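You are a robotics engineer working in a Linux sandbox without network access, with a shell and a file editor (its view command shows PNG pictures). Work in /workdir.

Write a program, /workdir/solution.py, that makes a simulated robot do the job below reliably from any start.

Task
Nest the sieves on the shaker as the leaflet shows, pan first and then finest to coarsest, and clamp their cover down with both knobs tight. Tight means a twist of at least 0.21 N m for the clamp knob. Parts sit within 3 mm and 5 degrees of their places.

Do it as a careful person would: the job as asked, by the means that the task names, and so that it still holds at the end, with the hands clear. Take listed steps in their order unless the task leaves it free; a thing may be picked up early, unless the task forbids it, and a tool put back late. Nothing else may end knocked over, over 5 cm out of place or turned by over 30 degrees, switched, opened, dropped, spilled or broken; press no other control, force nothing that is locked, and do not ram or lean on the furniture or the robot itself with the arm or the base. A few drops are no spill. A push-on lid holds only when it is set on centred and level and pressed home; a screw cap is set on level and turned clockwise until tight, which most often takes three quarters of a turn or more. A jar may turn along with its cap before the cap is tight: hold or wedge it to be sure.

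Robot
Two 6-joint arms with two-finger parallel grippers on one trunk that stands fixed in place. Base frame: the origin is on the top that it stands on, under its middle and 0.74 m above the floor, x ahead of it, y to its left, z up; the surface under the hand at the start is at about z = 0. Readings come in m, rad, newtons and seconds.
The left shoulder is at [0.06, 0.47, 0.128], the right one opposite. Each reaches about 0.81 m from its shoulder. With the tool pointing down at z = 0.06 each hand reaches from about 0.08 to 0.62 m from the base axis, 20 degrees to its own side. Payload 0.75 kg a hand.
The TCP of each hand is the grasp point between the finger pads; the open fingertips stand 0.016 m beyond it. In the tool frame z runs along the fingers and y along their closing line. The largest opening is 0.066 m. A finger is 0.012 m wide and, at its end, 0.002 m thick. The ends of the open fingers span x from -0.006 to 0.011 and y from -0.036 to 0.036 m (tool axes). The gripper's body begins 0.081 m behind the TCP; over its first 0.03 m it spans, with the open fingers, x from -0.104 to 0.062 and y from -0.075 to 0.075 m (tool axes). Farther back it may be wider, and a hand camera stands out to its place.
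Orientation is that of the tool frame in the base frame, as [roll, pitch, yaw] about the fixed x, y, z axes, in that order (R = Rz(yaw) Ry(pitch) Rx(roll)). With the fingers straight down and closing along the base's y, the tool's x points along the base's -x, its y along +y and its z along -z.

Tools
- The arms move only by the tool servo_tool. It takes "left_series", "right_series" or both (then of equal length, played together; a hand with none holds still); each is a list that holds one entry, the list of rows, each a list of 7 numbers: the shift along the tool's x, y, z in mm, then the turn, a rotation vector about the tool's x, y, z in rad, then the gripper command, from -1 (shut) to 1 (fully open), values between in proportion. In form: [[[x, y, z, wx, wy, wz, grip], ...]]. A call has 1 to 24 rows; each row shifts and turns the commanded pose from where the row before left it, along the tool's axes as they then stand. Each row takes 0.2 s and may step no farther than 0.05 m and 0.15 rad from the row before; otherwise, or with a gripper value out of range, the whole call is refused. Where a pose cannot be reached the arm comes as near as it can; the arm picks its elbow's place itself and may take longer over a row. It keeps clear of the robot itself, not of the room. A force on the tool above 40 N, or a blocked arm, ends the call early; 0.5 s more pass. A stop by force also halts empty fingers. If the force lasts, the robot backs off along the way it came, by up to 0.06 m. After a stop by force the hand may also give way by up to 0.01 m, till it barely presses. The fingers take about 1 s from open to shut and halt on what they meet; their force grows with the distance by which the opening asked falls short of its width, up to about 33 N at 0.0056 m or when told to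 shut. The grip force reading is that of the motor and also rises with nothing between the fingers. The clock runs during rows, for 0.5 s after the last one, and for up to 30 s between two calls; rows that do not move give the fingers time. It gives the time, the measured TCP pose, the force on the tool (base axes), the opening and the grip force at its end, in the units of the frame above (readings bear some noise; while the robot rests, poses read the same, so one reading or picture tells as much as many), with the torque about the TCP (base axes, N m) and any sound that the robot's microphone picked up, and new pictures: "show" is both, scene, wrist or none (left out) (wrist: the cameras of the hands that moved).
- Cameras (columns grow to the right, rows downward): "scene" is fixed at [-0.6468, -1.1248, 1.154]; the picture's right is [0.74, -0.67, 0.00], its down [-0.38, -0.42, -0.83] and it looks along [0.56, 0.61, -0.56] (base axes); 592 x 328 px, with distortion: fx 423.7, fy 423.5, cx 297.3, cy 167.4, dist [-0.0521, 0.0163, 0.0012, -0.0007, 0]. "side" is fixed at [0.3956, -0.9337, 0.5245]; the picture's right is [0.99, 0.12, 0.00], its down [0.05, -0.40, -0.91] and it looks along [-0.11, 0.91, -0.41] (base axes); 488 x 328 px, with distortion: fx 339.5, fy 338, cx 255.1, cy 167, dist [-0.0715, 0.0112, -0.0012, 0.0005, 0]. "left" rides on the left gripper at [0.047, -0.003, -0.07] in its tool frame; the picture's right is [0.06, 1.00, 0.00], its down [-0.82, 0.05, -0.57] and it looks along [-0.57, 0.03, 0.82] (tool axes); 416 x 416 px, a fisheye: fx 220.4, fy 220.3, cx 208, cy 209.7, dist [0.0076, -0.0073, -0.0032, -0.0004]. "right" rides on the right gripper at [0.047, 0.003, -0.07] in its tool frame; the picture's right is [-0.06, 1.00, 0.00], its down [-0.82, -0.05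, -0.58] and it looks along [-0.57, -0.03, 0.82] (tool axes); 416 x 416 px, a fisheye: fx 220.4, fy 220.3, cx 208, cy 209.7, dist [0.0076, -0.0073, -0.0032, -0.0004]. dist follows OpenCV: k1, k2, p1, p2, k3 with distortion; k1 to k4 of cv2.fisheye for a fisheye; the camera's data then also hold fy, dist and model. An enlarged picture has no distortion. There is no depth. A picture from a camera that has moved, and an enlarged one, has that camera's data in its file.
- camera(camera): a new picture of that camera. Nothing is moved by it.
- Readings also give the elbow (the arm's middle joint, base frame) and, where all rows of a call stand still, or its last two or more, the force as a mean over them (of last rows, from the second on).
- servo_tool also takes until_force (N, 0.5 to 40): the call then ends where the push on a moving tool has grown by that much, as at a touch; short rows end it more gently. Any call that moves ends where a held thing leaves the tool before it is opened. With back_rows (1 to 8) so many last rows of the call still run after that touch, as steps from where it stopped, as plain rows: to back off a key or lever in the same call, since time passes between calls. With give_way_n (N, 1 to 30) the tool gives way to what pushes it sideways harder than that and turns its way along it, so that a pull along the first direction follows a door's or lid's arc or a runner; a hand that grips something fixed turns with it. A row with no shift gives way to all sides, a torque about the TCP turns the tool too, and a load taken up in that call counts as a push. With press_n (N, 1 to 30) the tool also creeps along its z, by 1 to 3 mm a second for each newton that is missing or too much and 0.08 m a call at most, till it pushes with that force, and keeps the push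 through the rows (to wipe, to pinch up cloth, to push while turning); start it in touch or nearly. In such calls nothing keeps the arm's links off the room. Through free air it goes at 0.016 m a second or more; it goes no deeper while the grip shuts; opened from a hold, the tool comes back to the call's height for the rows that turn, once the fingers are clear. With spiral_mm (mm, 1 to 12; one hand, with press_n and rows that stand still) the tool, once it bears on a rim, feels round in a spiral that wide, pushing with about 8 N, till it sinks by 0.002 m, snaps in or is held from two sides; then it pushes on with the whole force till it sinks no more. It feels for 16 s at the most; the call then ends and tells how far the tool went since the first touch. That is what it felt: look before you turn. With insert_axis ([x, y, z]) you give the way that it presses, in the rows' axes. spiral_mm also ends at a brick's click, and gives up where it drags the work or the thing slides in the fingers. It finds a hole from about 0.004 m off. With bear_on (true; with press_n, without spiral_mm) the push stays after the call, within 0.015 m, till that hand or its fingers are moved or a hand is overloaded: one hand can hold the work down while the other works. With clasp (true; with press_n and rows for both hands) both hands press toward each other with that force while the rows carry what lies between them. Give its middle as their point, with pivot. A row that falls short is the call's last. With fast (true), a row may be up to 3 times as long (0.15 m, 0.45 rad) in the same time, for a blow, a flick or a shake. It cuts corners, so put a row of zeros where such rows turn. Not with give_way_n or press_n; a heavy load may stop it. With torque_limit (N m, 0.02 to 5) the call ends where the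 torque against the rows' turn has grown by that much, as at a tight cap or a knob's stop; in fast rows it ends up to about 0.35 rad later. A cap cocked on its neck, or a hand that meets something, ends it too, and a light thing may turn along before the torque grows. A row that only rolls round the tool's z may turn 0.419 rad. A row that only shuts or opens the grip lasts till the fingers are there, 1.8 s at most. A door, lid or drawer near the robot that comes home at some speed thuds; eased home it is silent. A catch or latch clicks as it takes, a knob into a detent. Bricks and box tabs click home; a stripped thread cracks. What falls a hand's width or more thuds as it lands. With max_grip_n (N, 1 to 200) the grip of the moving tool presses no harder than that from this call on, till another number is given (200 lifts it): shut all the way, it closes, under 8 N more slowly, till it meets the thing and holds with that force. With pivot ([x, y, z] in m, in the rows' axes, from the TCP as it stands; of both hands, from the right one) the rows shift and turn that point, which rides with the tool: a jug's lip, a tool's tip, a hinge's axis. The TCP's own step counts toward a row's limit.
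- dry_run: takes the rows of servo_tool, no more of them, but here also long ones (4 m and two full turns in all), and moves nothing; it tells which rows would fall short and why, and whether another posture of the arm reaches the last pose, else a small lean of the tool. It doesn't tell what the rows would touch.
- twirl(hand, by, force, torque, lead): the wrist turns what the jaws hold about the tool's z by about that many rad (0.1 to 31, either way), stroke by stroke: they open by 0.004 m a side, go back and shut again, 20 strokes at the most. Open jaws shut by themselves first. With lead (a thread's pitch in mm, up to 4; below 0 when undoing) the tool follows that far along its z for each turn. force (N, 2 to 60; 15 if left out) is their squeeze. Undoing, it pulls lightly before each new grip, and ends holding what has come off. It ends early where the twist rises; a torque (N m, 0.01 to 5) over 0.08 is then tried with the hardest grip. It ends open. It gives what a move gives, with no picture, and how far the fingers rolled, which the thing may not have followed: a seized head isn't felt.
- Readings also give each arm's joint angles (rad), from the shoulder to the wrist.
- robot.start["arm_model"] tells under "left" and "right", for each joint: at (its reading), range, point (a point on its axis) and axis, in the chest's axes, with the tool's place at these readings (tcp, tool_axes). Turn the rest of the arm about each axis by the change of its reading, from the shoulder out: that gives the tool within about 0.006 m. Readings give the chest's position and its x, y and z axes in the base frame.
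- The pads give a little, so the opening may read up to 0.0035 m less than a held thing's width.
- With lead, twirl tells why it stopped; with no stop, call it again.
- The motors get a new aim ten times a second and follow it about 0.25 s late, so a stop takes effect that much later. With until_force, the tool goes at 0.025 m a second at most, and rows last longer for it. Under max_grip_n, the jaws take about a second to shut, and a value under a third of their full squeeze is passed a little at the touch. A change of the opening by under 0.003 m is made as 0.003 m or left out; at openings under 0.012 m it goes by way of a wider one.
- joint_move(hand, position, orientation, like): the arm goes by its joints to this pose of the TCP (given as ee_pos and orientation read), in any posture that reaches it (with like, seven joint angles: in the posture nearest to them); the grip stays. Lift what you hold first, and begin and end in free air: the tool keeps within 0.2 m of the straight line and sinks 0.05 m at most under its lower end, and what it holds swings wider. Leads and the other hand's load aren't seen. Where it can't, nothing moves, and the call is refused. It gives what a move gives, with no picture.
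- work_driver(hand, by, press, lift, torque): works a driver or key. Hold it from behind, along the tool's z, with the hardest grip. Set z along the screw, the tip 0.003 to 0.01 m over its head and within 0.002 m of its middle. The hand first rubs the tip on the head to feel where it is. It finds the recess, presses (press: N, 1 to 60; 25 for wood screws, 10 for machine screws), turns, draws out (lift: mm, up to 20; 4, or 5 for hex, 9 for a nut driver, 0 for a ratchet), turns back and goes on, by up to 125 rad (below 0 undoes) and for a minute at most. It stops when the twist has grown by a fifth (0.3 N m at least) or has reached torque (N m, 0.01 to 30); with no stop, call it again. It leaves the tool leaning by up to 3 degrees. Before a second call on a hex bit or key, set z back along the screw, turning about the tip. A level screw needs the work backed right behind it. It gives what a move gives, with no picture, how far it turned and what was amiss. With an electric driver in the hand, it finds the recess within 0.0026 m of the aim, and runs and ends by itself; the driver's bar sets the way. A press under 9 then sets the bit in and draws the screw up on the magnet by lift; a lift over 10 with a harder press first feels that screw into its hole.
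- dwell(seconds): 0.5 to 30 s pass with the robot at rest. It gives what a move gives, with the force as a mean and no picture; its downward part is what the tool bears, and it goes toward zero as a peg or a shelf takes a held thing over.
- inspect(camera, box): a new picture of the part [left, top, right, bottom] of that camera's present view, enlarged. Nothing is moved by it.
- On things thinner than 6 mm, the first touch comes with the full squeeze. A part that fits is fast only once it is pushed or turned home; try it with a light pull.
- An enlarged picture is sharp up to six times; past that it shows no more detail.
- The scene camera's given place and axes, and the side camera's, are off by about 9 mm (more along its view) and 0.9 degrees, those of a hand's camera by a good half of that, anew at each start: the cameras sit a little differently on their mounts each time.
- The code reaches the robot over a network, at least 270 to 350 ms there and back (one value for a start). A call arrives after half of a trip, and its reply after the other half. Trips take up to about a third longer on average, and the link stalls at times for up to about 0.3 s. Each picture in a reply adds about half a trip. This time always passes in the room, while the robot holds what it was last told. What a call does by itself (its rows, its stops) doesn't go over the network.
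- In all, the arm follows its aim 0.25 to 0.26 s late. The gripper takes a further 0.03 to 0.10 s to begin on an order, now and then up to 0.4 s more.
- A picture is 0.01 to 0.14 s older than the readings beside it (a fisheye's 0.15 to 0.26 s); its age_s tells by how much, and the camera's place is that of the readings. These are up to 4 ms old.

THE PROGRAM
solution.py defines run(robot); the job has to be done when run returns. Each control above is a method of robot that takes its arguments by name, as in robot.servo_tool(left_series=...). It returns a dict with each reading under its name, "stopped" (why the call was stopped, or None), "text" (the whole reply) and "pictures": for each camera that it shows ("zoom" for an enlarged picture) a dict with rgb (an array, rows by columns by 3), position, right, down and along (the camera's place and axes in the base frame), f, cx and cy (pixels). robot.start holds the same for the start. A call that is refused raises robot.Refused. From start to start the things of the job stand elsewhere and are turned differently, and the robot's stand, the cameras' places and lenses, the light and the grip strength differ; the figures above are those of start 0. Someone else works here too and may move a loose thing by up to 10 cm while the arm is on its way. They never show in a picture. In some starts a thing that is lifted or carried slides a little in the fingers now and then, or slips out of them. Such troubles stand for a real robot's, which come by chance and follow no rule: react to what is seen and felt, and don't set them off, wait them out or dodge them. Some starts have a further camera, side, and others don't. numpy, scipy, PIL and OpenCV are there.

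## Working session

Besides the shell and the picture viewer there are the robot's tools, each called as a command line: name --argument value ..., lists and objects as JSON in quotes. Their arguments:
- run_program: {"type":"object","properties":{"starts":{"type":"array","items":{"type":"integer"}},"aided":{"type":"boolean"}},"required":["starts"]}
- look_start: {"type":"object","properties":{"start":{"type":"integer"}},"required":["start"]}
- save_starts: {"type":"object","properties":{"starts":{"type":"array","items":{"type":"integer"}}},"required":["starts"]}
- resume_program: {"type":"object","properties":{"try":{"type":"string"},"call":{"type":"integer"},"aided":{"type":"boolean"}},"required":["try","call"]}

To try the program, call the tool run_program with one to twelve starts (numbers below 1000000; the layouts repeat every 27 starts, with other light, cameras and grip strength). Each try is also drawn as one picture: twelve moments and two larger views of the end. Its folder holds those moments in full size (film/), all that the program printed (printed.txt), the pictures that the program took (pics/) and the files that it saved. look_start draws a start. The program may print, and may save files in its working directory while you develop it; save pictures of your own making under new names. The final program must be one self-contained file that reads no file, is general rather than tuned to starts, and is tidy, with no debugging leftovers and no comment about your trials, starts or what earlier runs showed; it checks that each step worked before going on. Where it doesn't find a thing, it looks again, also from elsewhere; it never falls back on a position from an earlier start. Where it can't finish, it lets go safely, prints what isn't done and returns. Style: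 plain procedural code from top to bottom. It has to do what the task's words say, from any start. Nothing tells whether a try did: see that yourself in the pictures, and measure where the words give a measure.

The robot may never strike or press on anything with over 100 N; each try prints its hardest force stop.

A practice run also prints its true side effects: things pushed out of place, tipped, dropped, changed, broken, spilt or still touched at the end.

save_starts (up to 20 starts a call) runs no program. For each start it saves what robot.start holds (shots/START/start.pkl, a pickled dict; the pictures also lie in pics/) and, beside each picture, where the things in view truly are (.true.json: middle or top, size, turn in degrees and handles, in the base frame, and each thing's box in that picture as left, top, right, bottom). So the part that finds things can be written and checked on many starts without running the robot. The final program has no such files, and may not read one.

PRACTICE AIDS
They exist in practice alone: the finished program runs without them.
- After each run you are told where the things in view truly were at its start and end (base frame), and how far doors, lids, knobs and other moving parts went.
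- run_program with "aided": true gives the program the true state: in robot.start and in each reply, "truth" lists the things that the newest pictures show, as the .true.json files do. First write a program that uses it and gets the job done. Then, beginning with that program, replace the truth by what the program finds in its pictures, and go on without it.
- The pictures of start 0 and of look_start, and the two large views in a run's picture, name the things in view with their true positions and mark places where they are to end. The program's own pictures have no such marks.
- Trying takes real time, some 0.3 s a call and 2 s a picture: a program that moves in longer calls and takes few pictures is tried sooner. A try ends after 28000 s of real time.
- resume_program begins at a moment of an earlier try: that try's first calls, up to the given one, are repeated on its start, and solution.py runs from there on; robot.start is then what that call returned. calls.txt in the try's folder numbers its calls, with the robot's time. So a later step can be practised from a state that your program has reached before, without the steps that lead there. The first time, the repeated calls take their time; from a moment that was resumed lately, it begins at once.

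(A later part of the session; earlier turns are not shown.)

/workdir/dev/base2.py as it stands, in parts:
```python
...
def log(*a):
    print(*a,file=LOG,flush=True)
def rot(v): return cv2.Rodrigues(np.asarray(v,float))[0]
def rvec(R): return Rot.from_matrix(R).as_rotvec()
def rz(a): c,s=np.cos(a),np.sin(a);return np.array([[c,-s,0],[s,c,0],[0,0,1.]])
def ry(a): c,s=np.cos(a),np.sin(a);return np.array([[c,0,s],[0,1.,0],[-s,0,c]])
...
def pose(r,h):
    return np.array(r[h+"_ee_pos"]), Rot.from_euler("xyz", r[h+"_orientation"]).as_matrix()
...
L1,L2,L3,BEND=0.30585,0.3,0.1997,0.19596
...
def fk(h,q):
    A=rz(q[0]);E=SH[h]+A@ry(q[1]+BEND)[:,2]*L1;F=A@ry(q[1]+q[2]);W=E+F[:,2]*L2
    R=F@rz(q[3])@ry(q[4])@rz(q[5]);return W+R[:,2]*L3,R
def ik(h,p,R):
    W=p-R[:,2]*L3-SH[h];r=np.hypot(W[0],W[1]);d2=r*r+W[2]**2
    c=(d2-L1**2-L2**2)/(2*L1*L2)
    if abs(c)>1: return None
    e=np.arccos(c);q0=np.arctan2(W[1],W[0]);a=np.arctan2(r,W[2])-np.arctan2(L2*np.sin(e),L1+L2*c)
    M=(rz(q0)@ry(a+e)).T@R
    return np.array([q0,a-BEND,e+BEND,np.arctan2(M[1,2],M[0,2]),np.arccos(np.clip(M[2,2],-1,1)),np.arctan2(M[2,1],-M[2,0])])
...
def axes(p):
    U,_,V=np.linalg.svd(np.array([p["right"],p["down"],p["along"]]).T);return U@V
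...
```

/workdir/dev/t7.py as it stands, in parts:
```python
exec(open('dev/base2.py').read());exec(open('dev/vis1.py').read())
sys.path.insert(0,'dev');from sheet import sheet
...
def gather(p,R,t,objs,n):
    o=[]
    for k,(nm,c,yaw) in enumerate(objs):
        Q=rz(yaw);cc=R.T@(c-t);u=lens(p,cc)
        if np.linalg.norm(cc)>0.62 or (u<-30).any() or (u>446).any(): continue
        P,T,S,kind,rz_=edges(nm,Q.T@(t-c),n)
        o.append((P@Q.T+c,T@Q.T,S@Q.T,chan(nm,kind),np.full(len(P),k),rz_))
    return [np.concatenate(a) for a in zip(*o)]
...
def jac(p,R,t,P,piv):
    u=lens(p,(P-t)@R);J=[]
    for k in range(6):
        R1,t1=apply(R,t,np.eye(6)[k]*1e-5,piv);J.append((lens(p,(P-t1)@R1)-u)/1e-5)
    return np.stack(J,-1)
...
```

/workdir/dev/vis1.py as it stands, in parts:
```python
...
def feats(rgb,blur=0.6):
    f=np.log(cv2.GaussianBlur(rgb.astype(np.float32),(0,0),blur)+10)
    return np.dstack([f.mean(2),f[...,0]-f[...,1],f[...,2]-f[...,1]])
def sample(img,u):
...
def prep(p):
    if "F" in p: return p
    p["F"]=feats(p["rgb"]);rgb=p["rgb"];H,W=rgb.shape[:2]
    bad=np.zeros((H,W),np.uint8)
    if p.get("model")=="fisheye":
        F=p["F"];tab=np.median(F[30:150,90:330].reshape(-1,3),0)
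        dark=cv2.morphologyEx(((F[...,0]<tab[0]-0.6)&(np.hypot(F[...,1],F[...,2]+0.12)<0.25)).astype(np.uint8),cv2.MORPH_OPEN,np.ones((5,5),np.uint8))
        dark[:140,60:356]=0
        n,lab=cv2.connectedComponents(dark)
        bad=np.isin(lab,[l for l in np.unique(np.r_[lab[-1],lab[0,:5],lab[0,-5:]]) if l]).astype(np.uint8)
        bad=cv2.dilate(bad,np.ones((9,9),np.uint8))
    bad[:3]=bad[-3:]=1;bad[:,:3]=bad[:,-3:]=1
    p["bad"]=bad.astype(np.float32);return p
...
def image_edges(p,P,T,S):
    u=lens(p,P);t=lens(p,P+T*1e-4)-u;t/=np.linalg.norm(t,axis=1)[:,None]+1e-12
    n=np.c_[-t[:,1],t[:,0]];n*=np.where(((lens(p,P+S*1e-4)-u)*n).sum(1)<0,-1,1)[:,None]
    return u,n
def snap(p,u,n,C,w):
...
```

View /workdir/v/a.png

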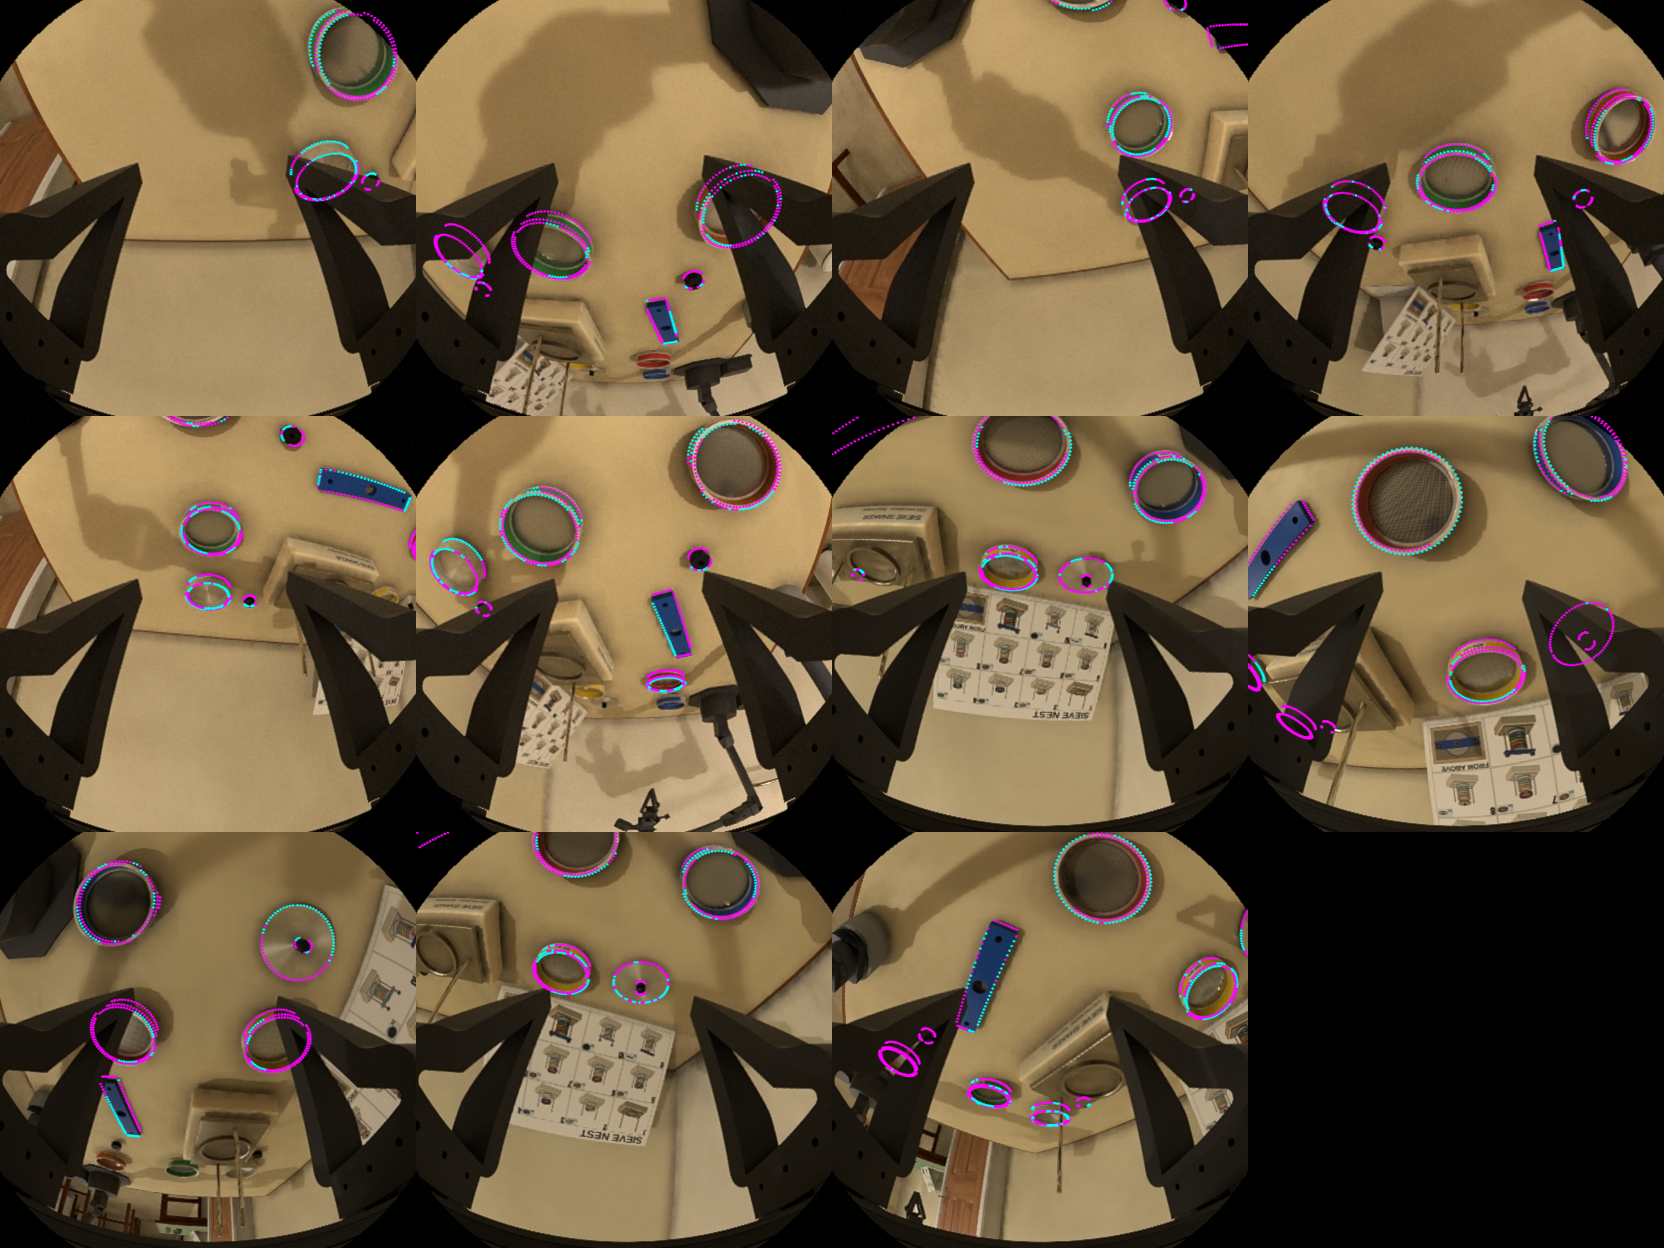

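```bash
cd /workdir; cat > dev/t8.py <<'EOF'
exec(open('dev/base2.py').read())
from scipy.optimize import least_squares
for s in (0,1,2):
  rec=pickle.load(open(f'runs/007_start{s}/rec.pkl','rb'))[:46];F=pickle.load(open(f'v/cam{s}.pkl','rb'))
  for h,I in(('right',range(0,23)),('left',range(23,46))):
    if s==2 or (s==1 and h=='left'): continue
    print(s,h)
    p=rec[I[0]];pt,Rt=pose(p['read'],h);Mt=Rt.T@(p['position']-pt);MR=Rt.T@axes(p)
    prev=None
    for i in I:
        p=rec[i];f=F[i]
        def tool(R,t): Rt=R@MR.T;return t-Rt@Mt,Rt
        a=tool(axes(p),p['position']);b=tool(f['R'],f['t'])
        qa,qb=ik(h,*a),ik(h,*b);sd=np.sqrt(np.diag(np.linalg.inv(f['H']+np.eye(6))))
        print(i,'dp',((b[0]-a[0])*1000).round(1),'dRtool',np.degrees(rvec(a[1].T@b[1])).round(1),'dq',np.degrees(qb-qa).round(1) if qb is not None else None,'q',qa.round(1),'dir',''.join('+' if v>0 else '-' for v in qa-(prev if prev is not None else qa)),round(sd[:3].max()*1000,1));prev=qa
EOF
python3 dev/t8.py
```

```text
0 right
0 dp [ 3.8 -4.4  7.8] dRtool [-7.1  0.5  1.8] dq [-4.9 -2.   0.9  6.4 -2.5 -1.1] q [ 0.6 -0.1  1.3 -0.   1.9  0.6] dir ------ 1.3
1 dp [11.2  9.1  1.5] dRtool [ 2.3 -3.9  4.2] dq [-1.3  0.9 -0.7  4.1 -2.1  1.7] q [ 0.2 -0.2  2.1  0.1  1.3 -1.6] dir --++-- 0.5
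2 dp [ 0.9  6.2 -1.3] dRtool [-3.4 -5.2  3. ] dq [-2.3 -2.   2.   4.6 -4.   0.3] q [ 0.5 -0.2  1.9 -0.   1.5 -0.3] dir +---++ 0.7
3 dp [-15.    5.9   3.9] dRtool [-4.7  3.   4.3] dq [ 0.4 -2.4  1.1  4.1 -2.9  2.5] q [ 1.3 -0.1  2.  -0.4  1.2  1.4] dir +++--+ 0.4
4 dp [ 4.1 18.3 18.5] dRtool [ 0.5 -4.3  3.7] dq [ 0.   1.7 -4.   3.4 -0.5  4.5] q [ 0.7 -0.2  1.6  0.4  1.5 -1.1] dir ---++- 1.2
5 dp [-0.1  9.1 -2.1] dRtool [ 2.5 -5.7  3.3] dq [-1.3 -2.1  2.7  4.4 -5.   2. ] q [ 0.5 -0.1  1.7 -0.1  1.6 -1.2] dir -++-+- 0.9
6 dp [-6.1  6.7  7. ] dRtool [-3.5 -2.6  5. ] dq [ 0.4 -2.9  1.8  2.  -2.8  4.2] q [ 0.5 -0.4  2.1 -0.2  1.1  0.5] dir --+--+ 1.2
7 dp [-12.8   9.2  -5.4] dRtool [-4.2  1.   3.3] dq [ 1.5 -2.2  3.2  1.8 -4.1  4.7] q [ 1.  -0.1  1.7 -0.4  1.4  1.3] dir ++--++ 1.2
8 dp [ 1.2  6.7 -1.1] dRtool [ 1.9 -6.3  4.3] dq [-1.5 -2.4  3.4  4.6 -5.8  1.3] q [ 0.4 -0.1  1.8  0.   1.3 -1. ] dir -+++-- 0.6
9 dp [ 4.  15.2 15.3] dRtool [ 0.8 -4.4  2.9] dq [-0.   0.8 -2.6  3.7 -0.9  3.8] q [ 0.4 -0.7  2.   0.2  1.7 -1.1] dir +-+++- 1.1
10 dp [-7.   3.2  2.7] dRtool [-4.8 -3.   5. ] dq [-0.7 -4.1  4.2  2.9 -5.4  2.7] q [ 0.4 -0.2  2.  -0.2  1.   0.6] dir +++--+ 1.4
11 dp [ 2.8 -8.2 10.7] dRtool [ 2.  -4.9  5.5] dq [-2.1 -2.7  2.1  3.8 -3.5  1.2] q [ 0.  -0.2  2.2  0.4  0.8 -0.8] dir --++-- 0.8
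12 dp [ 8.5  1.1 11. ] dRtool [ 0.2 -4.8  5.4] dq [-2.3 -1.2  0.6  6.1 -2.2 -1.2] q [ 0.6 -0.3  2.3  0.4  0.7 -0.8] dir +-++-+ 0.4
13 dp [-2.6  0.8  4.3] dRtool [-4.  -3.   5.2] dq [-1.8 -2.9  2.9  3.9 -4.4  1.8] q [ 0.3 -0.3  1.9 -0.1  1.1  0.4] dir -+--++ 1.2
14 dp [-1.4 11.9  0.3] dRtool [ 0.9 -6.   4.3] dq [-0.7 -2.2  1.8  4.2 -4.2  2.2] q [ 0.6 -0.4  2.3  0.   1.3 -0.9] dir +-+++- 0.4
15 dp [-10.7   9.4   4.8] dRtool [-4.8  2.2  4.2] dq [-0.1 -1.7  0.9  4.3 -2.8  2.1] q [ 1.2 -0.1  2.  -0.2  1.1  1.2] dir ++---+ 0.5
16 dp [-0.9  7.1 10.7] dRtool [-2.6 -5.9  4.5] dq [-3.1 -2.1  0.8  6.4 -2.5 -0.9] q [ 0.8 -0.6  2.2  0.1  1.1 -0.4] dir --++-- 0.8
17 dp [ 5.8 10.3  8.3] dRtool [ 1.  -4.7  3.3] dq [-1.1 -0.3 -0.8  3.8 -1.8  2.2] q [ 0.3 -0.4  1.9  0.1  1.5 -1.1] dir -+--+- 1.2
18 dp [-5.1  4.2  5.9] dRtool [-5.6  2.   2.9] dq [-2.4 -2.6  0.8  4.8 -2.3  0.1] q [ 0.8 -0.4  1.9 -0.1  1.6  1. ] dir +-+-++ 1.0
19 dp [-1.1  9.1 12.3] dRtool [-0.9 -4.7  5.3] dq [ 0.6 -1.9  0.6  2.2 -3.1  4.8] q [ 0.6 -0.5  2.2  0.2  1.  -0.3] dir --++-- 0.8
20 dp [6.4 1.2 9.6] dRtool [ 3.8 -4.4  3.8] dq [-2.1 -1.6  0.9  4.  -2.8  2.1] q [-0.1 -0.3  1.9  0.4  1.6 -1.4] dir -+-++- 1.2
21 dp [0.1 7.5 4.2] dRtool [-1.9 -4.8  3.4] dq [-0.9 -2.1  1.3  3.4 -3.1  2.8] q [ 0.3 -0.2  1.7 -0.   1.7 -0.4] dir ++--++ 0.8
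22 dp [2.7 5.3 7.4] dRtool [ 2.  -5.8  4.4] dq [-1.6 -2.5  2.   4.5 -3.8  1.4] q [ 0.3 -0.3  2.1  0.2  1.2 -1. ] dir +-++-- 0.7
0 left
23 dp [10.7  2.9  3.2] dRtool [-1.8 -0.7  0.5] dq [-0.8  1.7 -2.1  1.9 -0.3  0.4] q [-0.  -0.3  1.6  0.   1.9 -0. ] dir ------ 2.0
24 dp [ 4.6  3.4 -1.6] dRtool [-0.  -1.9  0.8] dq [ 1.1 -0.7  1.   0.4 -2.3  1.8] q [-0.4 -0.7  2.2  0.2  1.4 -0.4] dir --++-- 1.0
25 dp [ 3.3 -6.9  1.3] dRtool [-1.6 -2.5  0.7] dq [-3.   0.4 -0.4  2.9 -1.4 -3.1] q [-0.8 -0.5  2.2  0.   1.3 -0.5] dir -++--- 0.6
26 dp [-4.7  9.8  1.8] dRtool [ 1.8 -4.7  0.9] dq [ 1.  -4.9  5.3  0.1 -5.4  1.8] q [-0.6 -0.2  1.8  0.1  1.4 -0.4] dir ++-+++ 1.3
27 dp [ 5.4 -0.8  4.4] dRtool [ 2.2 -1.2  0.4] dq [ 1.  -1.1  0.4  0.1 -2.2  1.5] q [-1.3 -0.3  1.8  0.4  1.6 -1.2] dir ---++- 0.7
28 dp [ 5.8 -1.1  4.7] dRtool [ 2.2 -1.1  0.4] dq [ 1.1 -1.   0.3  0.  -2.1  1.6] q [-1.3 -0.3  1.8  0.4  1.6 -1.2] dir ---++- 0.7
29 dp [-1.   0.4 -1. ] dRtool [-0.8 -3.2  1.2] dq [-1.1 -2.   2.7  2.1 -3.6 -0.8] q [-0.5 -0.4  2.   0.1  1.1 -0.2] dir +-+--+ 2.1
30 dp [ 4.8 -1.2 -1.5] dRtool [ 0.9 -2.5  0.8] dq [ 0.4 -1.1  1.5  0.5 -3.   1.1] q [-1.1 -0.2  1.8 -0.   1.5 -0.6] dir -+--+- 0.6
31 dp [ 4.2 -2.5 -0.4] dRtool [-1.3 -1.7  1.1] dq [ 0.1 -0.4  0.8 -0.  -2.6  1.3] q [-0.8 -0.4  2.1 -0.2  1.2  0.6] dir +-+--+ 0.7
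32 dp [ 0.7 -2.7  3.2] dRtool [ 1.7 -1.   1.3] dq [-0.8 -0.8  0.3  1.1 -0.8  0.5] q [-1.1 -0.5  2.3  0.6  1.3 -1.7] dir --+++- 0.8
33 dp [ 5.5 -2.3 -3.6] dRtool [-1.8 -1.1  0.7] dq [-0.6  0.   0.6  1.1 -2.3  0.1] q [-0.5 -0.1  1.7  0.   1.6  0.4] dir ++--++ 0.7
34 dp [ 3.5 -2.5  4.6] dRtool [ 1.9 -0.5  0.9] dq [ 0.5 -0.7 -0.2  0.3 -1.4  1.7] q [-1.3 -0.5  2.1  0.6  1.4 -1.5] dir --++-- 0.9
35 dp [ 1.8 -3.8 -0.8] dRtool [-1.8 -2.7  1. ] dq [-1.  -1.1  1.5  1.5 -3.4 -0.6] q [-1.  -0.2  2.  -0.   1.2  0.2] dir ++---+ 0.4
36 dp [ 4.6 -2.9 -2.2] dRtool [-1.  -0.4  1. ] dq [ 0.   0.4  0.2 -0.3 -1.6  1.5] q [-0.6 -0.4  2.1 -0.6  1.2  1.3] dir +-+--+ 0.6
37 dp [11.  -4.7  0.1] dRtool [ 0.  -0.8  0.3] dq [ 1.2  1.5 -1.3 -0.  -1.1  1.6] q [-0.8 -0.4  1.9 -0.   1.7  0.1] dir ---++- 0.8
38 dp [ 5.8  1.8 -4. ] dRtool [-0.1 -2.   1. ] dq [ 0.5 -0.4  1.1  0.6 -2.6  1.4] q [-0.6 -0.1  1.9 -0.   1.4 -0.3] dir ++---- 0.4
39 dp [-0.1 -3.3 10.3] dRtool [ 1.4 -1.7  1.5] dq [-0.2 -1.  -0.4  0.3 -0.8  1.7] q [-1.3 -0.1  1.8  0.4  1.1 -0.9] dir -+-+-- 0.6
40 dp [ 4.9 -2.4 -3.4] dRtool [-1.4  0.9  0.5] dq [-1.6  0.1  0.6  1.  -2.2 -0.9] q [-0.3 -0.7  2.1 -0.2  1.7  1.5] dir +-+-++ 0.7
41 dp [ 6.6 -3.5  0.3] dRtool [-0.1 -1.4  1. ] dq [ 0.3  0.4 -0.2  0.4 -1.5  1.2] q [-0.9 -0.3  1.9  0.   1.3 -0.3] dir -+-+-- 1.0
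42 dp [10.4 -4.9 -0.4] dRtool [-0.4  1.   0.5] dq [-1.1  2.2 -2.   1.1 -0.  -0.6] q [-0.3 -0.2  1.9  0.   1.5  1.2] dir ++--++ 0.8
43 dp [4.8 1.9 0.3] dRtool [ 1.4 -1.8  0.8] dq [ 0.7 -1.2  1.4  0.4 -2.5  1.3] q [-0.9 -0.2  1.8  0.1  1.4 -0.9] dir -+-+-- 0.8
44 dp [ 5.8  2.3 -3.2] dRtool [-1.2 -1.9  0.9] dq [-0.  -0.2  0.7  1.3 -2.3  0.5] q [-0.4 -0.5  2.4 -0.   1.3 -0. ] dir +-+--+ 0.4
45 dp [ 6.2 -7.2  1.1] dRtool [-0.2 -1.9  0.4] dq [ 0.6  0.4 -0.6 -0.3 -1.8  1.1] q [-1.2  0.   1.5 -0.   1.5  0.2] dir -+-+++ 0.7
1 right
0 dp [ 8.2 -0.3  6. ] dRtool [ 3.3 -1.3 -1.3] dq [ 0.4  3.9 -7.  -3.2  5.3 -2.5] q [1.  0.2 0.9 0.  2.  1. ] dir ------ 0.9
1 dp [ 3.5 -5.   0.8] dRtool [ 0.8  2.4 -2.2] dq [ 0.9  0.4 -0.7 -2.6  0.3 -1.5] q [ 0.4 -0.7  2.   0.2  1.7 -1.2] dir --++-- 1.3
2 dp [10.5 -9.1  7.4] dRtool [ 1.6  0.7 -4.3] dq [-1.7  1.6 -3.2 -0.4  2.7 -6. ] q [ 0.4 -0.2  2.  -0.2  1.   0.6] dir +++--+ 1.6
3 dp [ 8.4 -8.6 -2.1] dRtool [-1.8  1.5 -4.3] dq [-2.3  2.9 -3.   0.9  3.2 -7. ] q [ 0.  -0.2  2.2  0.4  0.8 -0.8] dir --++-- 1.8
4 dp [ 2.7  0.4 -0.5] dRtool [ 0.7  1.4 -4.5] dq [ 0.7  0.8 -1.1 -2.9  0.5 -1.6] q [ 0.6 -0.3  2.3  0.4  0.7 -0.7] dir +-+--+ 0.3
5 dp [ 8.3 -7.2  6.3] dRtool [ 2.2  0.6 -4.1] dq [-0.5  1.8 -3.  -1.8  2.5 -4. ] q [ 0.3 -0.3  1.9 -0.1  1.1  0.4] dir -+--++ 2.5
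6 dp [ 8.6  5.8 -0.7] dRtool [ 1.2  2.6 -4.2] dq [ 2.5  2.6 -1.9 -2.9 -0.  -0.8] q [ 0.6 -0.4  2.3  0.   1.3 -0.9] dir +-+++- 0.8
7 dp [ 6.9 -7.5  3.2] dRtool [ 1.4 -2.2 -4.2] dq [-0.1 -0.7  0.6 -2.8  0.5 -3.2] q [ 1.2 -0.   2.  -0.2  1.1  1.2] dir ++---+ 0.4
8 dp [3.2 0.2 4.7] dRtool [ 2.5  2.1 -3. ] dq [ 2.5  1.  -1.9 -4.3  1.6  1.2] q [ 0.8 -0.6  2.2  0.1  1.1 -0.4] dir --++-- 0.5
9 dp [-8.6 -5.4  8.8] dRtool [ 3.   2.7 -2.3] dq [ 2.6 -2.8  0.3 -3.9  0.7  0.7] q [ 0.3 -0.4  1.9  0.1  1.5 -1.1] dir -+--+- 1.3
10 dp [ -4.7 -14.5   5.3] dRtool [ 0.4 -3.3 -1.4] dq [ 0.9 -3.4  1.8 -3.2  0.4 -0.7] q [ 0.8 -0.4  1.9 -0.1  1.6  1. ] dir +-+-++ 2.6
11 dp [ 5.7 -5.4 -0.9] dRtool [ 1.2  0.5 -3.9] dq [-0.8  0.4 -0.3 -1.2  0.  -4. ] q [ 0.6 -0.5  2.2  0.2  1.  -0.3] dir --++-- 0.8
12 dp [-1.2 -4.3  0.3] dRtool [-0.3  2.3 -2.1] dq [ 0.6  0.2 -0.9 -2.2  0.9 -1.3] q [-0.1 -0.3  1.9  0.4  1.6 -1.5] dir -+-++- 1.4
13 dp [16.1 -8.6 -3.1] dRtool [ 0.3  1.8 -3.3] dq [-1.7  3.5 -3.  -1.1  1.1 -5.1] q [ 0.3 -0.2  1.7  0.   1.7 -0.4] dir ++--++ 1.3
14 dp [ 1.9 -1.1  4.8] dRtool [ 0.9  3.  -3.3] dq [ 1.8  0.6 -2.  -3.6  1.7 -0. ] q [ 0.3 -0.3  2.1  0.2  1.2 -1. ] dir +-++-- 0.6
15 dp [  9.  -20.   14.1] dRtool [ 1.   0.8 -4. ] dq [-13.1   0.8  -3.2   5.6   1.2 -17.8] q [ 0.6 -1.   2.5 -0.2  1.2  0.5] dir +-+--+ 2.5
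16 dp [ 9.5 -4.2  8.4] dRtool [ 4.1  0.4 -3.2] dq [ 0.7  1.8 -2.9 -3.7  3.3 -1.7] q [ 0.8 -0.5  2.3 -0.   1.3  0.5] dir ++-++- 0.7
17 dp [ 6.7 -7.3  1.8] dRtool [ 2.2 -0.5 -3.4] dq [-0.4  0.5 -0.8 -2.3  0.7 -3.2] q [ 0.6 -0.1  1.8 -0.1  1.3  0.4] dir -+--+- 1.5
18 dp [ 9.4 -8.4 11.9] dRtool [ 1.6 -1.9 -3.1] dq [-0.8 -0.3 -1.5 -2.3  2.  -4.5] q [ 1.3 -0.3  1.8 -0.4  1.6  1.2] dir +---++ 1.4
19 dp [ 8.4 -1.8 10.8] dRtool [ 2.4 -1.9 -2.4] dq [ 0.   1.2 -2.6 -2.7  2.6 -3. ] q [ 1.3 -0.3  1.8 -0.4  1.6  1.2] dir +----- 1.3
20 dp [ 11.5 -14.6  10.4] dRtool [ 0.4  1.8 -3.6] dq [-4.1  1.9 -4.   1.7  3.8 -8.2] q [ 0.5 -0.4  2.  -0.1  1.1  0.2] dir --++-- 2.2
21 dp [11.5 -1.   4.5] dRtool [ 3.1 -0.1 -3.4] dq [-0.3  1.6 -2.5 -2.7  2.4 -3.4] q [ 1.1 -0.2  1.9  0.   1.4  0.6] dir ++-+++ 0.6
22 dp [ 4.9 -2.2  0.5] dRtool [ 1.8  1.7 -3.6] dq [ 0.8  0.5 -0.8 -2.9  0.4 -1.7] q [ 0.8 -0.4  2.1  0.2  1.2 -0.6] dir --++-- 0.4
```

```bash
cd /workdir; python3 - <<'EOF'
s=open('dev/vis1.py').read()
s=s.replace('''    f=np.log(cv2.GaussianBlur(rgb.astype(np.float32),(0,0),blur)+10)
    return np.dstack([f.mean(2),f[...,0]-f[...,1],f[...,2]-f[...,1]])''','''    f=cv2.GaussianBlur(rgb.astype(np.float32),(0,0),blur)/np.array([1.12,1,0.72],np.float32)
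    F=np.dstack([f.mean(2),f[...,0]-f[...,1],f[...,2]-f[...,1]])
    return F/(cv2.GaussianBlur(F[...,0],(0,0),25)+20)[...,None]''')
s=s.replace('''F=p["F"];tab=np.median(F[30:150,90:330].reshape(-1,3),0)
        dark=cv2.morphologyEx(((F[...,0]<tab[0]-0.6)&(np.hypot(F[...,1],F[...,2]+0.12)<0.25))''','''F=cv2.GaussianBlur(rgb,(0,0),1).astype(float);tab=np.median(F[30:150,90:330].max(2))
        dark=cv2.morphologyEx(((F.max(2)<tab*0.5)&(F.max(2)-F.min(2)<8+0.25*F.max(2)))''')
open('dev/vis1.py','w').write(s)
EOF
cat > dev/t9.py <<'EOF'
__name__='x';exec(open('dev/t7.py').read())
def grav(q):
    a=q[1]+BEND;b=q[1]+q[2];F=ry(b);R=F@rz(q[3])@ry(q[4]);z=R[:,2];t=np.cross(z,[0,0,-1.])
    return np.array([0,np.sin(a),np.sin(b),t@F[:,2],t@(F@rz(q[3]))[:,1],0]),t[1]
def model(v,x,use):
    q=v['q'];g,t1=grav(q)
    dq=x[:6]+x[12:18]*g*use[0]+x[18:24]*v['dir']*use[1]
    dq[1]+=x[12]*g[2]*use[0];dq[2]+=x[17]*t1*use[0]
    dq+=np.array([x[24]*(q[0]-v['q0'][0]),x[25]*(q[1]-v['q0'][1]),x[26]*(q[2]-v['q0'][2]),x[27]*q[3],x[28]*(q[4]-1.4),x[29]*q[5]])*use[2]
    p,R=fk(v['h'],q+dq)
    return R@rot(x[9:12])@v['MR'],p+R@(v['Mt']+x[6:9])
SIG=np.r_[[.05]*6,[.004]*3,[.008]*3,[.02]*6,[.01]*6,[.03]*6]
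def run(s,h,use,x=None,verbose=False):
    I=range(0,23) if h=='right' else range(23,46)
    rec=REC;F=pickle.load(open(f'v/cam{s}.pkl','rb'))
    objs=[(n,np.array([*t['centre'][:2],0.]),np.radians(t['yaw'])) for n,t in zip(names,rec[0]['truth'])]
    Ms=[];
    for i in I:
        p=rec[i];pt,Rt=pose(p['read'],h);Ms.append((Rt.T@(p['position']-pt),Rt.T@axes(p)))
    Mt=np.mean([m[0] for m in Ms],0);MR=Rot.from_matrix([m[1] for m in Ms]).mean().as_matrix()
    V=[];prev=None
    for i in I:
        p=prep(rec[i]);Rt=axes(p)@MR.T;q=ik(h,p['position']-Rt@Mt,Rt)
        d=np.sign(q-prev) if prev is not None else q*0;prev=q
        V.append(dict(p=p,q=q,h=h,Mt=Mt,MR=MR,dir=d,f=F[i],q0=np.array([0.6*(1 if h=='right' else -1),-0.3,2.0])))
    if x is None:
        from scipy.optimize import least_squares
        def res(x):
            o=[]
            for v in V:
                R,t=model(v,x,use);o+=[*rvec(R@v['f']['R'].T)/0.02,*(t-v['f']['t'])/0.006]
            return np.r_[o,x/SIG]
        x=least_squares(res,np.zeros(30),loss='soft_l1',x_scale=SIG).x;ws=(4,3,2,1.5,1,1)
    else: ws=(1.5,1,1)
    for w in ws:
        Hs=np.diag(1/SIG**2);b=-x/SIG**2;L=[]
        for v in V:
            p=v['p'];R,t=model(v,x,use);P,T,S,C,K,rr=gather(p,R,t,objs,48);u,n=image_edges(p,(P-t)@R,T@R,S@R)
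            d,wt=snap(p,u,n,C,w);W=wt/(1+(d/w)**2)**2;J6=np.einsum('ni,nij->nj',n,jac(p,R,t,P,t));A=[]
            for k in range(30):
                R1,t1=model(v,x+np.eye(30)[k]*1e-6,use);A.append(np.r_[t1-t,rvec(R1@R.T)]/1e-6)
            J=J6@np.array(A).T;Hs+=J.T@(J*W[:,None]);b+=J.T@(W*d);L.append((d,W,wt,J6,K,rr,u))
        x=x+np.linalg.solve(Hs,b)
    e=[]
    for d,W,wt,J6,K,rr,u in L:
        dx=np.linalg.solve(J6.T@(J6*W[:,None])+np.eye(6)*1e3,J6.T@(W*d));e.append(np.sqrt((W*(J6@dx)**2).sum()/W.sum()))
    D=np.concatenate([l[0] for l in L]);WT=np.concatenate([l[2] for l in L]);RR=np.vstack([l[5] for l in L]);K=np.concatenate([l[4] for l in L])
    print(s,h,use,'mad',np.median(np.abs(D[WT>0.5])).round(3),'pose px',np.mean(e).round(3),np.max(e).round(2))
    print('   off',np.degrees(x[:6]).round(2),'mount',(x[6:9]*1000).round(1),np.degrees(x[9:12]).round(2),'grav',np.degrees(x[12:18]).round(2),'back',np.degrees(x[18:24]).round(2),'gain',x[24:].round(3))
    if verbose:
        for r in np.unique(RR,axis=0):
            for nm,ks in (('pan',[0]),('sv',[1,2,3,4,5]),('o',[6,7,8,9])):
                m=(RR==r).all(1)&(WT>0.5)&np.isin(K,ks)
                if m.sum()>10: print(nm,r,m.sum(),np.median(D[m]).round(2),np.median(np.abs(D[m]-np.median(D[m]))).round(2))
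    return x
s=int(sys.argv[1]);REC=pickle.load(open(f'runs/007_start{s}/rec.pkl','rb'))
for h in('right','left'):
    x=run(s,h,(0,0,0));x=run(s,h,(1,0,0),x);x=run(s,h,(1,1,0),x);x=run(s,h,(1,1,1),x,verbose=h=='left' and s==0)
EOF
(python3 dev/t9.py 0 > v/o0.txt &  python3 dev/t9.py 1 > v/o1.txt; wait); cat v/o0.txt v/o1.txt
```

```text
0 right (0, 0, 0) mad 0.775 pose px 0.232 0.36
   off [-0.64 -1.59  1.03  3.83 -3.37  2.27] mount [ 2.9 -0.4  1. ] [ 0.32 -0.37  0.06] grav [0. 0. 0. 0. 0. 0.] back [0. 0. 0. 0. 0. 0.] gain [0. 0. 0. 0. 0. 0.]
0 right (1, 0, 0) mad 0.717 pose px 0.224 0.4
   off [-0.56 -1.23  0.43  3.77 -3.44  2.37] mount [ 3.1 -0.8  1.2] [ 0.26 -0.5   0.07] grav [-0.3   0.42  0.71  0.25  0.28 -0.39] back [0. 0. 0. 0. 0. 0.] gain [0. 0. 0. 0. 0. 0.]
0 right (1, 1, 0) mad 0.674 pose px 0.206 0.37
   off [-0.55 -1.39  0.33  3.76 -3.46  2.4 ] mount [ 3.2 -1.1  1.6] [ 0.21 -0.62  0.07] grav [-0.15  0.87  0.9   0.6   0.46 -0.52] back [ 0.03 -0.03 -0.    0.04  0.01  0.01] gain [0. 0. 0. 0. 0. 0.]
0 right (1, 1, 1) mad 0.647 pose px 0.201 0.36
   off [-0.59 -2.32  0.65  3.77 -3.43  2.38] mount [ 2.6 -1.3  2.2] [ 0.16 -0.64  0.08] grav [ 0.57  0.11  0.64  1.02  0.5  -0.43] back [ 0.04 -0.06 -0.01  0.05  0.02 -0.06] gain [0.004 0.02  0.001 0.005 0.001 0.002]
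0 left (0, 0, 0) mad 0.728 pose px 0.232 0.39
   off [-0.75 -1.    0.89  0.98 -1.87  0.04] mount [-2.7  4.   1.6] [ 0.27 -0.06 -0.04] grav [0. 0. 0. 0. 0. 0.] back [0. 0. 0. 0. 0. 0.] gain [0. 0. 0. 0. 0. 0.]
0 left (1, 0, 0) mad 0.701 pose px 0.225 0.42
   off [-0.79 -1.31  0.95  1.   -1.85 -0.  ] mount [-2.5  4.3  1.4] [ 0.3  -0.09 -0.04] grav [ 0.47 -0.25 -0.12 -0.03 -0.01 -0.27] back [0. 0. 0. 0. 0. 0.] gain [0. 0. 0. 0. 0. 0.]
0 left (1, 1, 0) mad 0.669 pose px 0.212 0.39
   off [-0.81 -1.2   0.64  1.02 -1.68 -0.04] mount [-2.5  4.1  2.1] [ 0.28 -0.15 -0.04] grav [ 0.37 -0.23  0.09  0.11  0.14 -0.5 ] back [ 0.07  0.02  0.01 -0.01 -0.02 -0.01] gain [0. 0. 0. 0. 0. 0.]
0 left (1, 1, 1) mad 0.645 pose px 0.199 0.37
   off [-0.63 -1.33  0.7   0.97 -1.51  0.06] mount [-2.3  3.8  3.1] [ 0.27 -0.23 -0.04] grav [ 0.55  0.26 -0.1  -0.64  0.35 -0.71] back [ 0.02  0.02  0.03 -0.02 -0.03 -0.02] gain [ 0.006 -0.008 -0.001 -0.013 -0.002  0.   ]
o [0. 0.] 165 0.97 0.91
o [0.    0.012] 336 -0.09 0.31
o [8. 9.] 78 -0.13 0.32
o [ 8. 27.] 75 0.47 0.38
o [14.5  9. ] 145 0.34 0.5
o [14.5 20. ] 75 0.42 0.37
sv [47.6 29.6] 1223 0.93 0.6
pan [47.6 30. ] 61 0.33 0.36
sv [47.6 30. ] 925 -0.34 0.5
sv [50. 11.] 586 0.35 0.7
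sv [50. 27.] 101 -0.11 0.49
o [51.  5.] 303 -0.69 0.46
pan [51.  8.] 21 -0.81 0.29
o [51.  9.] 290 -0.3 0.33
sv [51. 28.] 483 -0.55 0.54
pan [51. 30.] 34 -0.04 0.2
sv [51. 30.] 1564 -0.03 0.49
1 right (0, 0, 0) mad 0.553 pose px 0.194 0.43
   off [ 0.67  0.17 -0.12 -2.63  0.59 -1.85] mount [-5.7 -1.8 -2.5] [ 0.43  0.2  -0.03] grav [0. 0. 0. 0. 0. 0.] back [0. 0. 0. 0. 0. 0.] gain [0. 0. 0. 0. 0. 0.]
1 right (1, 0, 0) mad 0.499 pose px 0.186 0.43
   off [ 0.74  1.29 -0.43 -2.64  0.62 -1.8 ] mount [-5.2 -2.2 -1.8] [ 0.42  0.07 -0.03] grav [-1.05 -0.21  0.23  0.17  0.24 -0.18] back [0. 0. 0. 0. 0. 0.] gain [0. 0. 0. 0. 0. 0.]
1 right (1, 1, 0) mad 0.456 pose px 0.157 0.37
   off [ 0.75  0.61 -0.05 -2.67  0.59 -1.82] mount [-5.  -2.  -1.4] [ 0.42  0.08 -0.03] grav [-0.36 -0.2  -0.17 -0.14  0.18 -0.15] back [-0.02 -0.07 -0.05 -0.06 -0.02 -0.04] gain [0. 0. 0. 0. 0. 0.]
1 right (1, 1, 1) mad 0.442 pose px 0.149 0.39
   off [ 0.77  0.73  0.03 -2.68  0.45 -1.82] mount [-4.9 -2.1 -1.5] [ 0.41  0.09 -0.03] grav [-0.42  0.19 -0.18  0.51  0.41 -0.16] back [-0.01 -0.09 -0.06 -0.05 -0.02 -0.02] gain [-0.002 -0.003  0.001  0.01   0.004 -0.001]
1 left (0, 0, 0) mad 0.711 pose px 0.218 0.32
   off [ 0.33 -1.12  0.71 -2.09 -1.5  -0.16] mount [-1.9  0.5 -4.2] [-0.07  0.06 -0.01] grav [0. 0. 0. 0. 0. 0.] back [0. 0. 0. 0. 0. 0.] gain [0. 0. 0. 0. 0. 0.]
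1 left (1, 0, 0) mad 0.625 pose px 0.22 0.34
   off [ 0.3  -0.59  0.18 -2.09 -1.45 -0.2 ] mount [-1.3  0.7 -4.5] [-0.1  -0.04 -0.01] grav [-0.26 -0.33  0.42 -0.   -0.01 -0.46] back [0. 0. 0. 0. 0. 0.] gain [0. 0. 0. 0. 0. 0.]
1 left (1, 1, 0) mad 0.575 pose px 0.208 0.37
   off [ 0.29 -0.36 -0.2  -2.1  -1.39 -0.24] mount [-1.3  0.8 -4.7] [-0.12 -0.05 -0.01] grav [-0.39 -0.29  0.76 -0.02  0.08 -0.76] back [ 0.04  0.03  0.04 -0.    0.02 -0.01] gain [0. 0. 0. 0. 0. 0.]
1 left (1, 1, 1) mad 0.562 pose px 0.201 0.37
   off [ 0.41 -0.9  -0.57 -2.15 -1.26 -0.18] mount [-1.3  0.7 -4.3] [-0.13 -0.05 -0.01] grav [ 0.21 -0.16  1.   -0.14  0.35 -0.82] back [-0.01  0.03  0.03 -0.01  0.02 -0.02] gain [ 0.005  0.004  0.005 -0.002  0.004 -0.   ]
```

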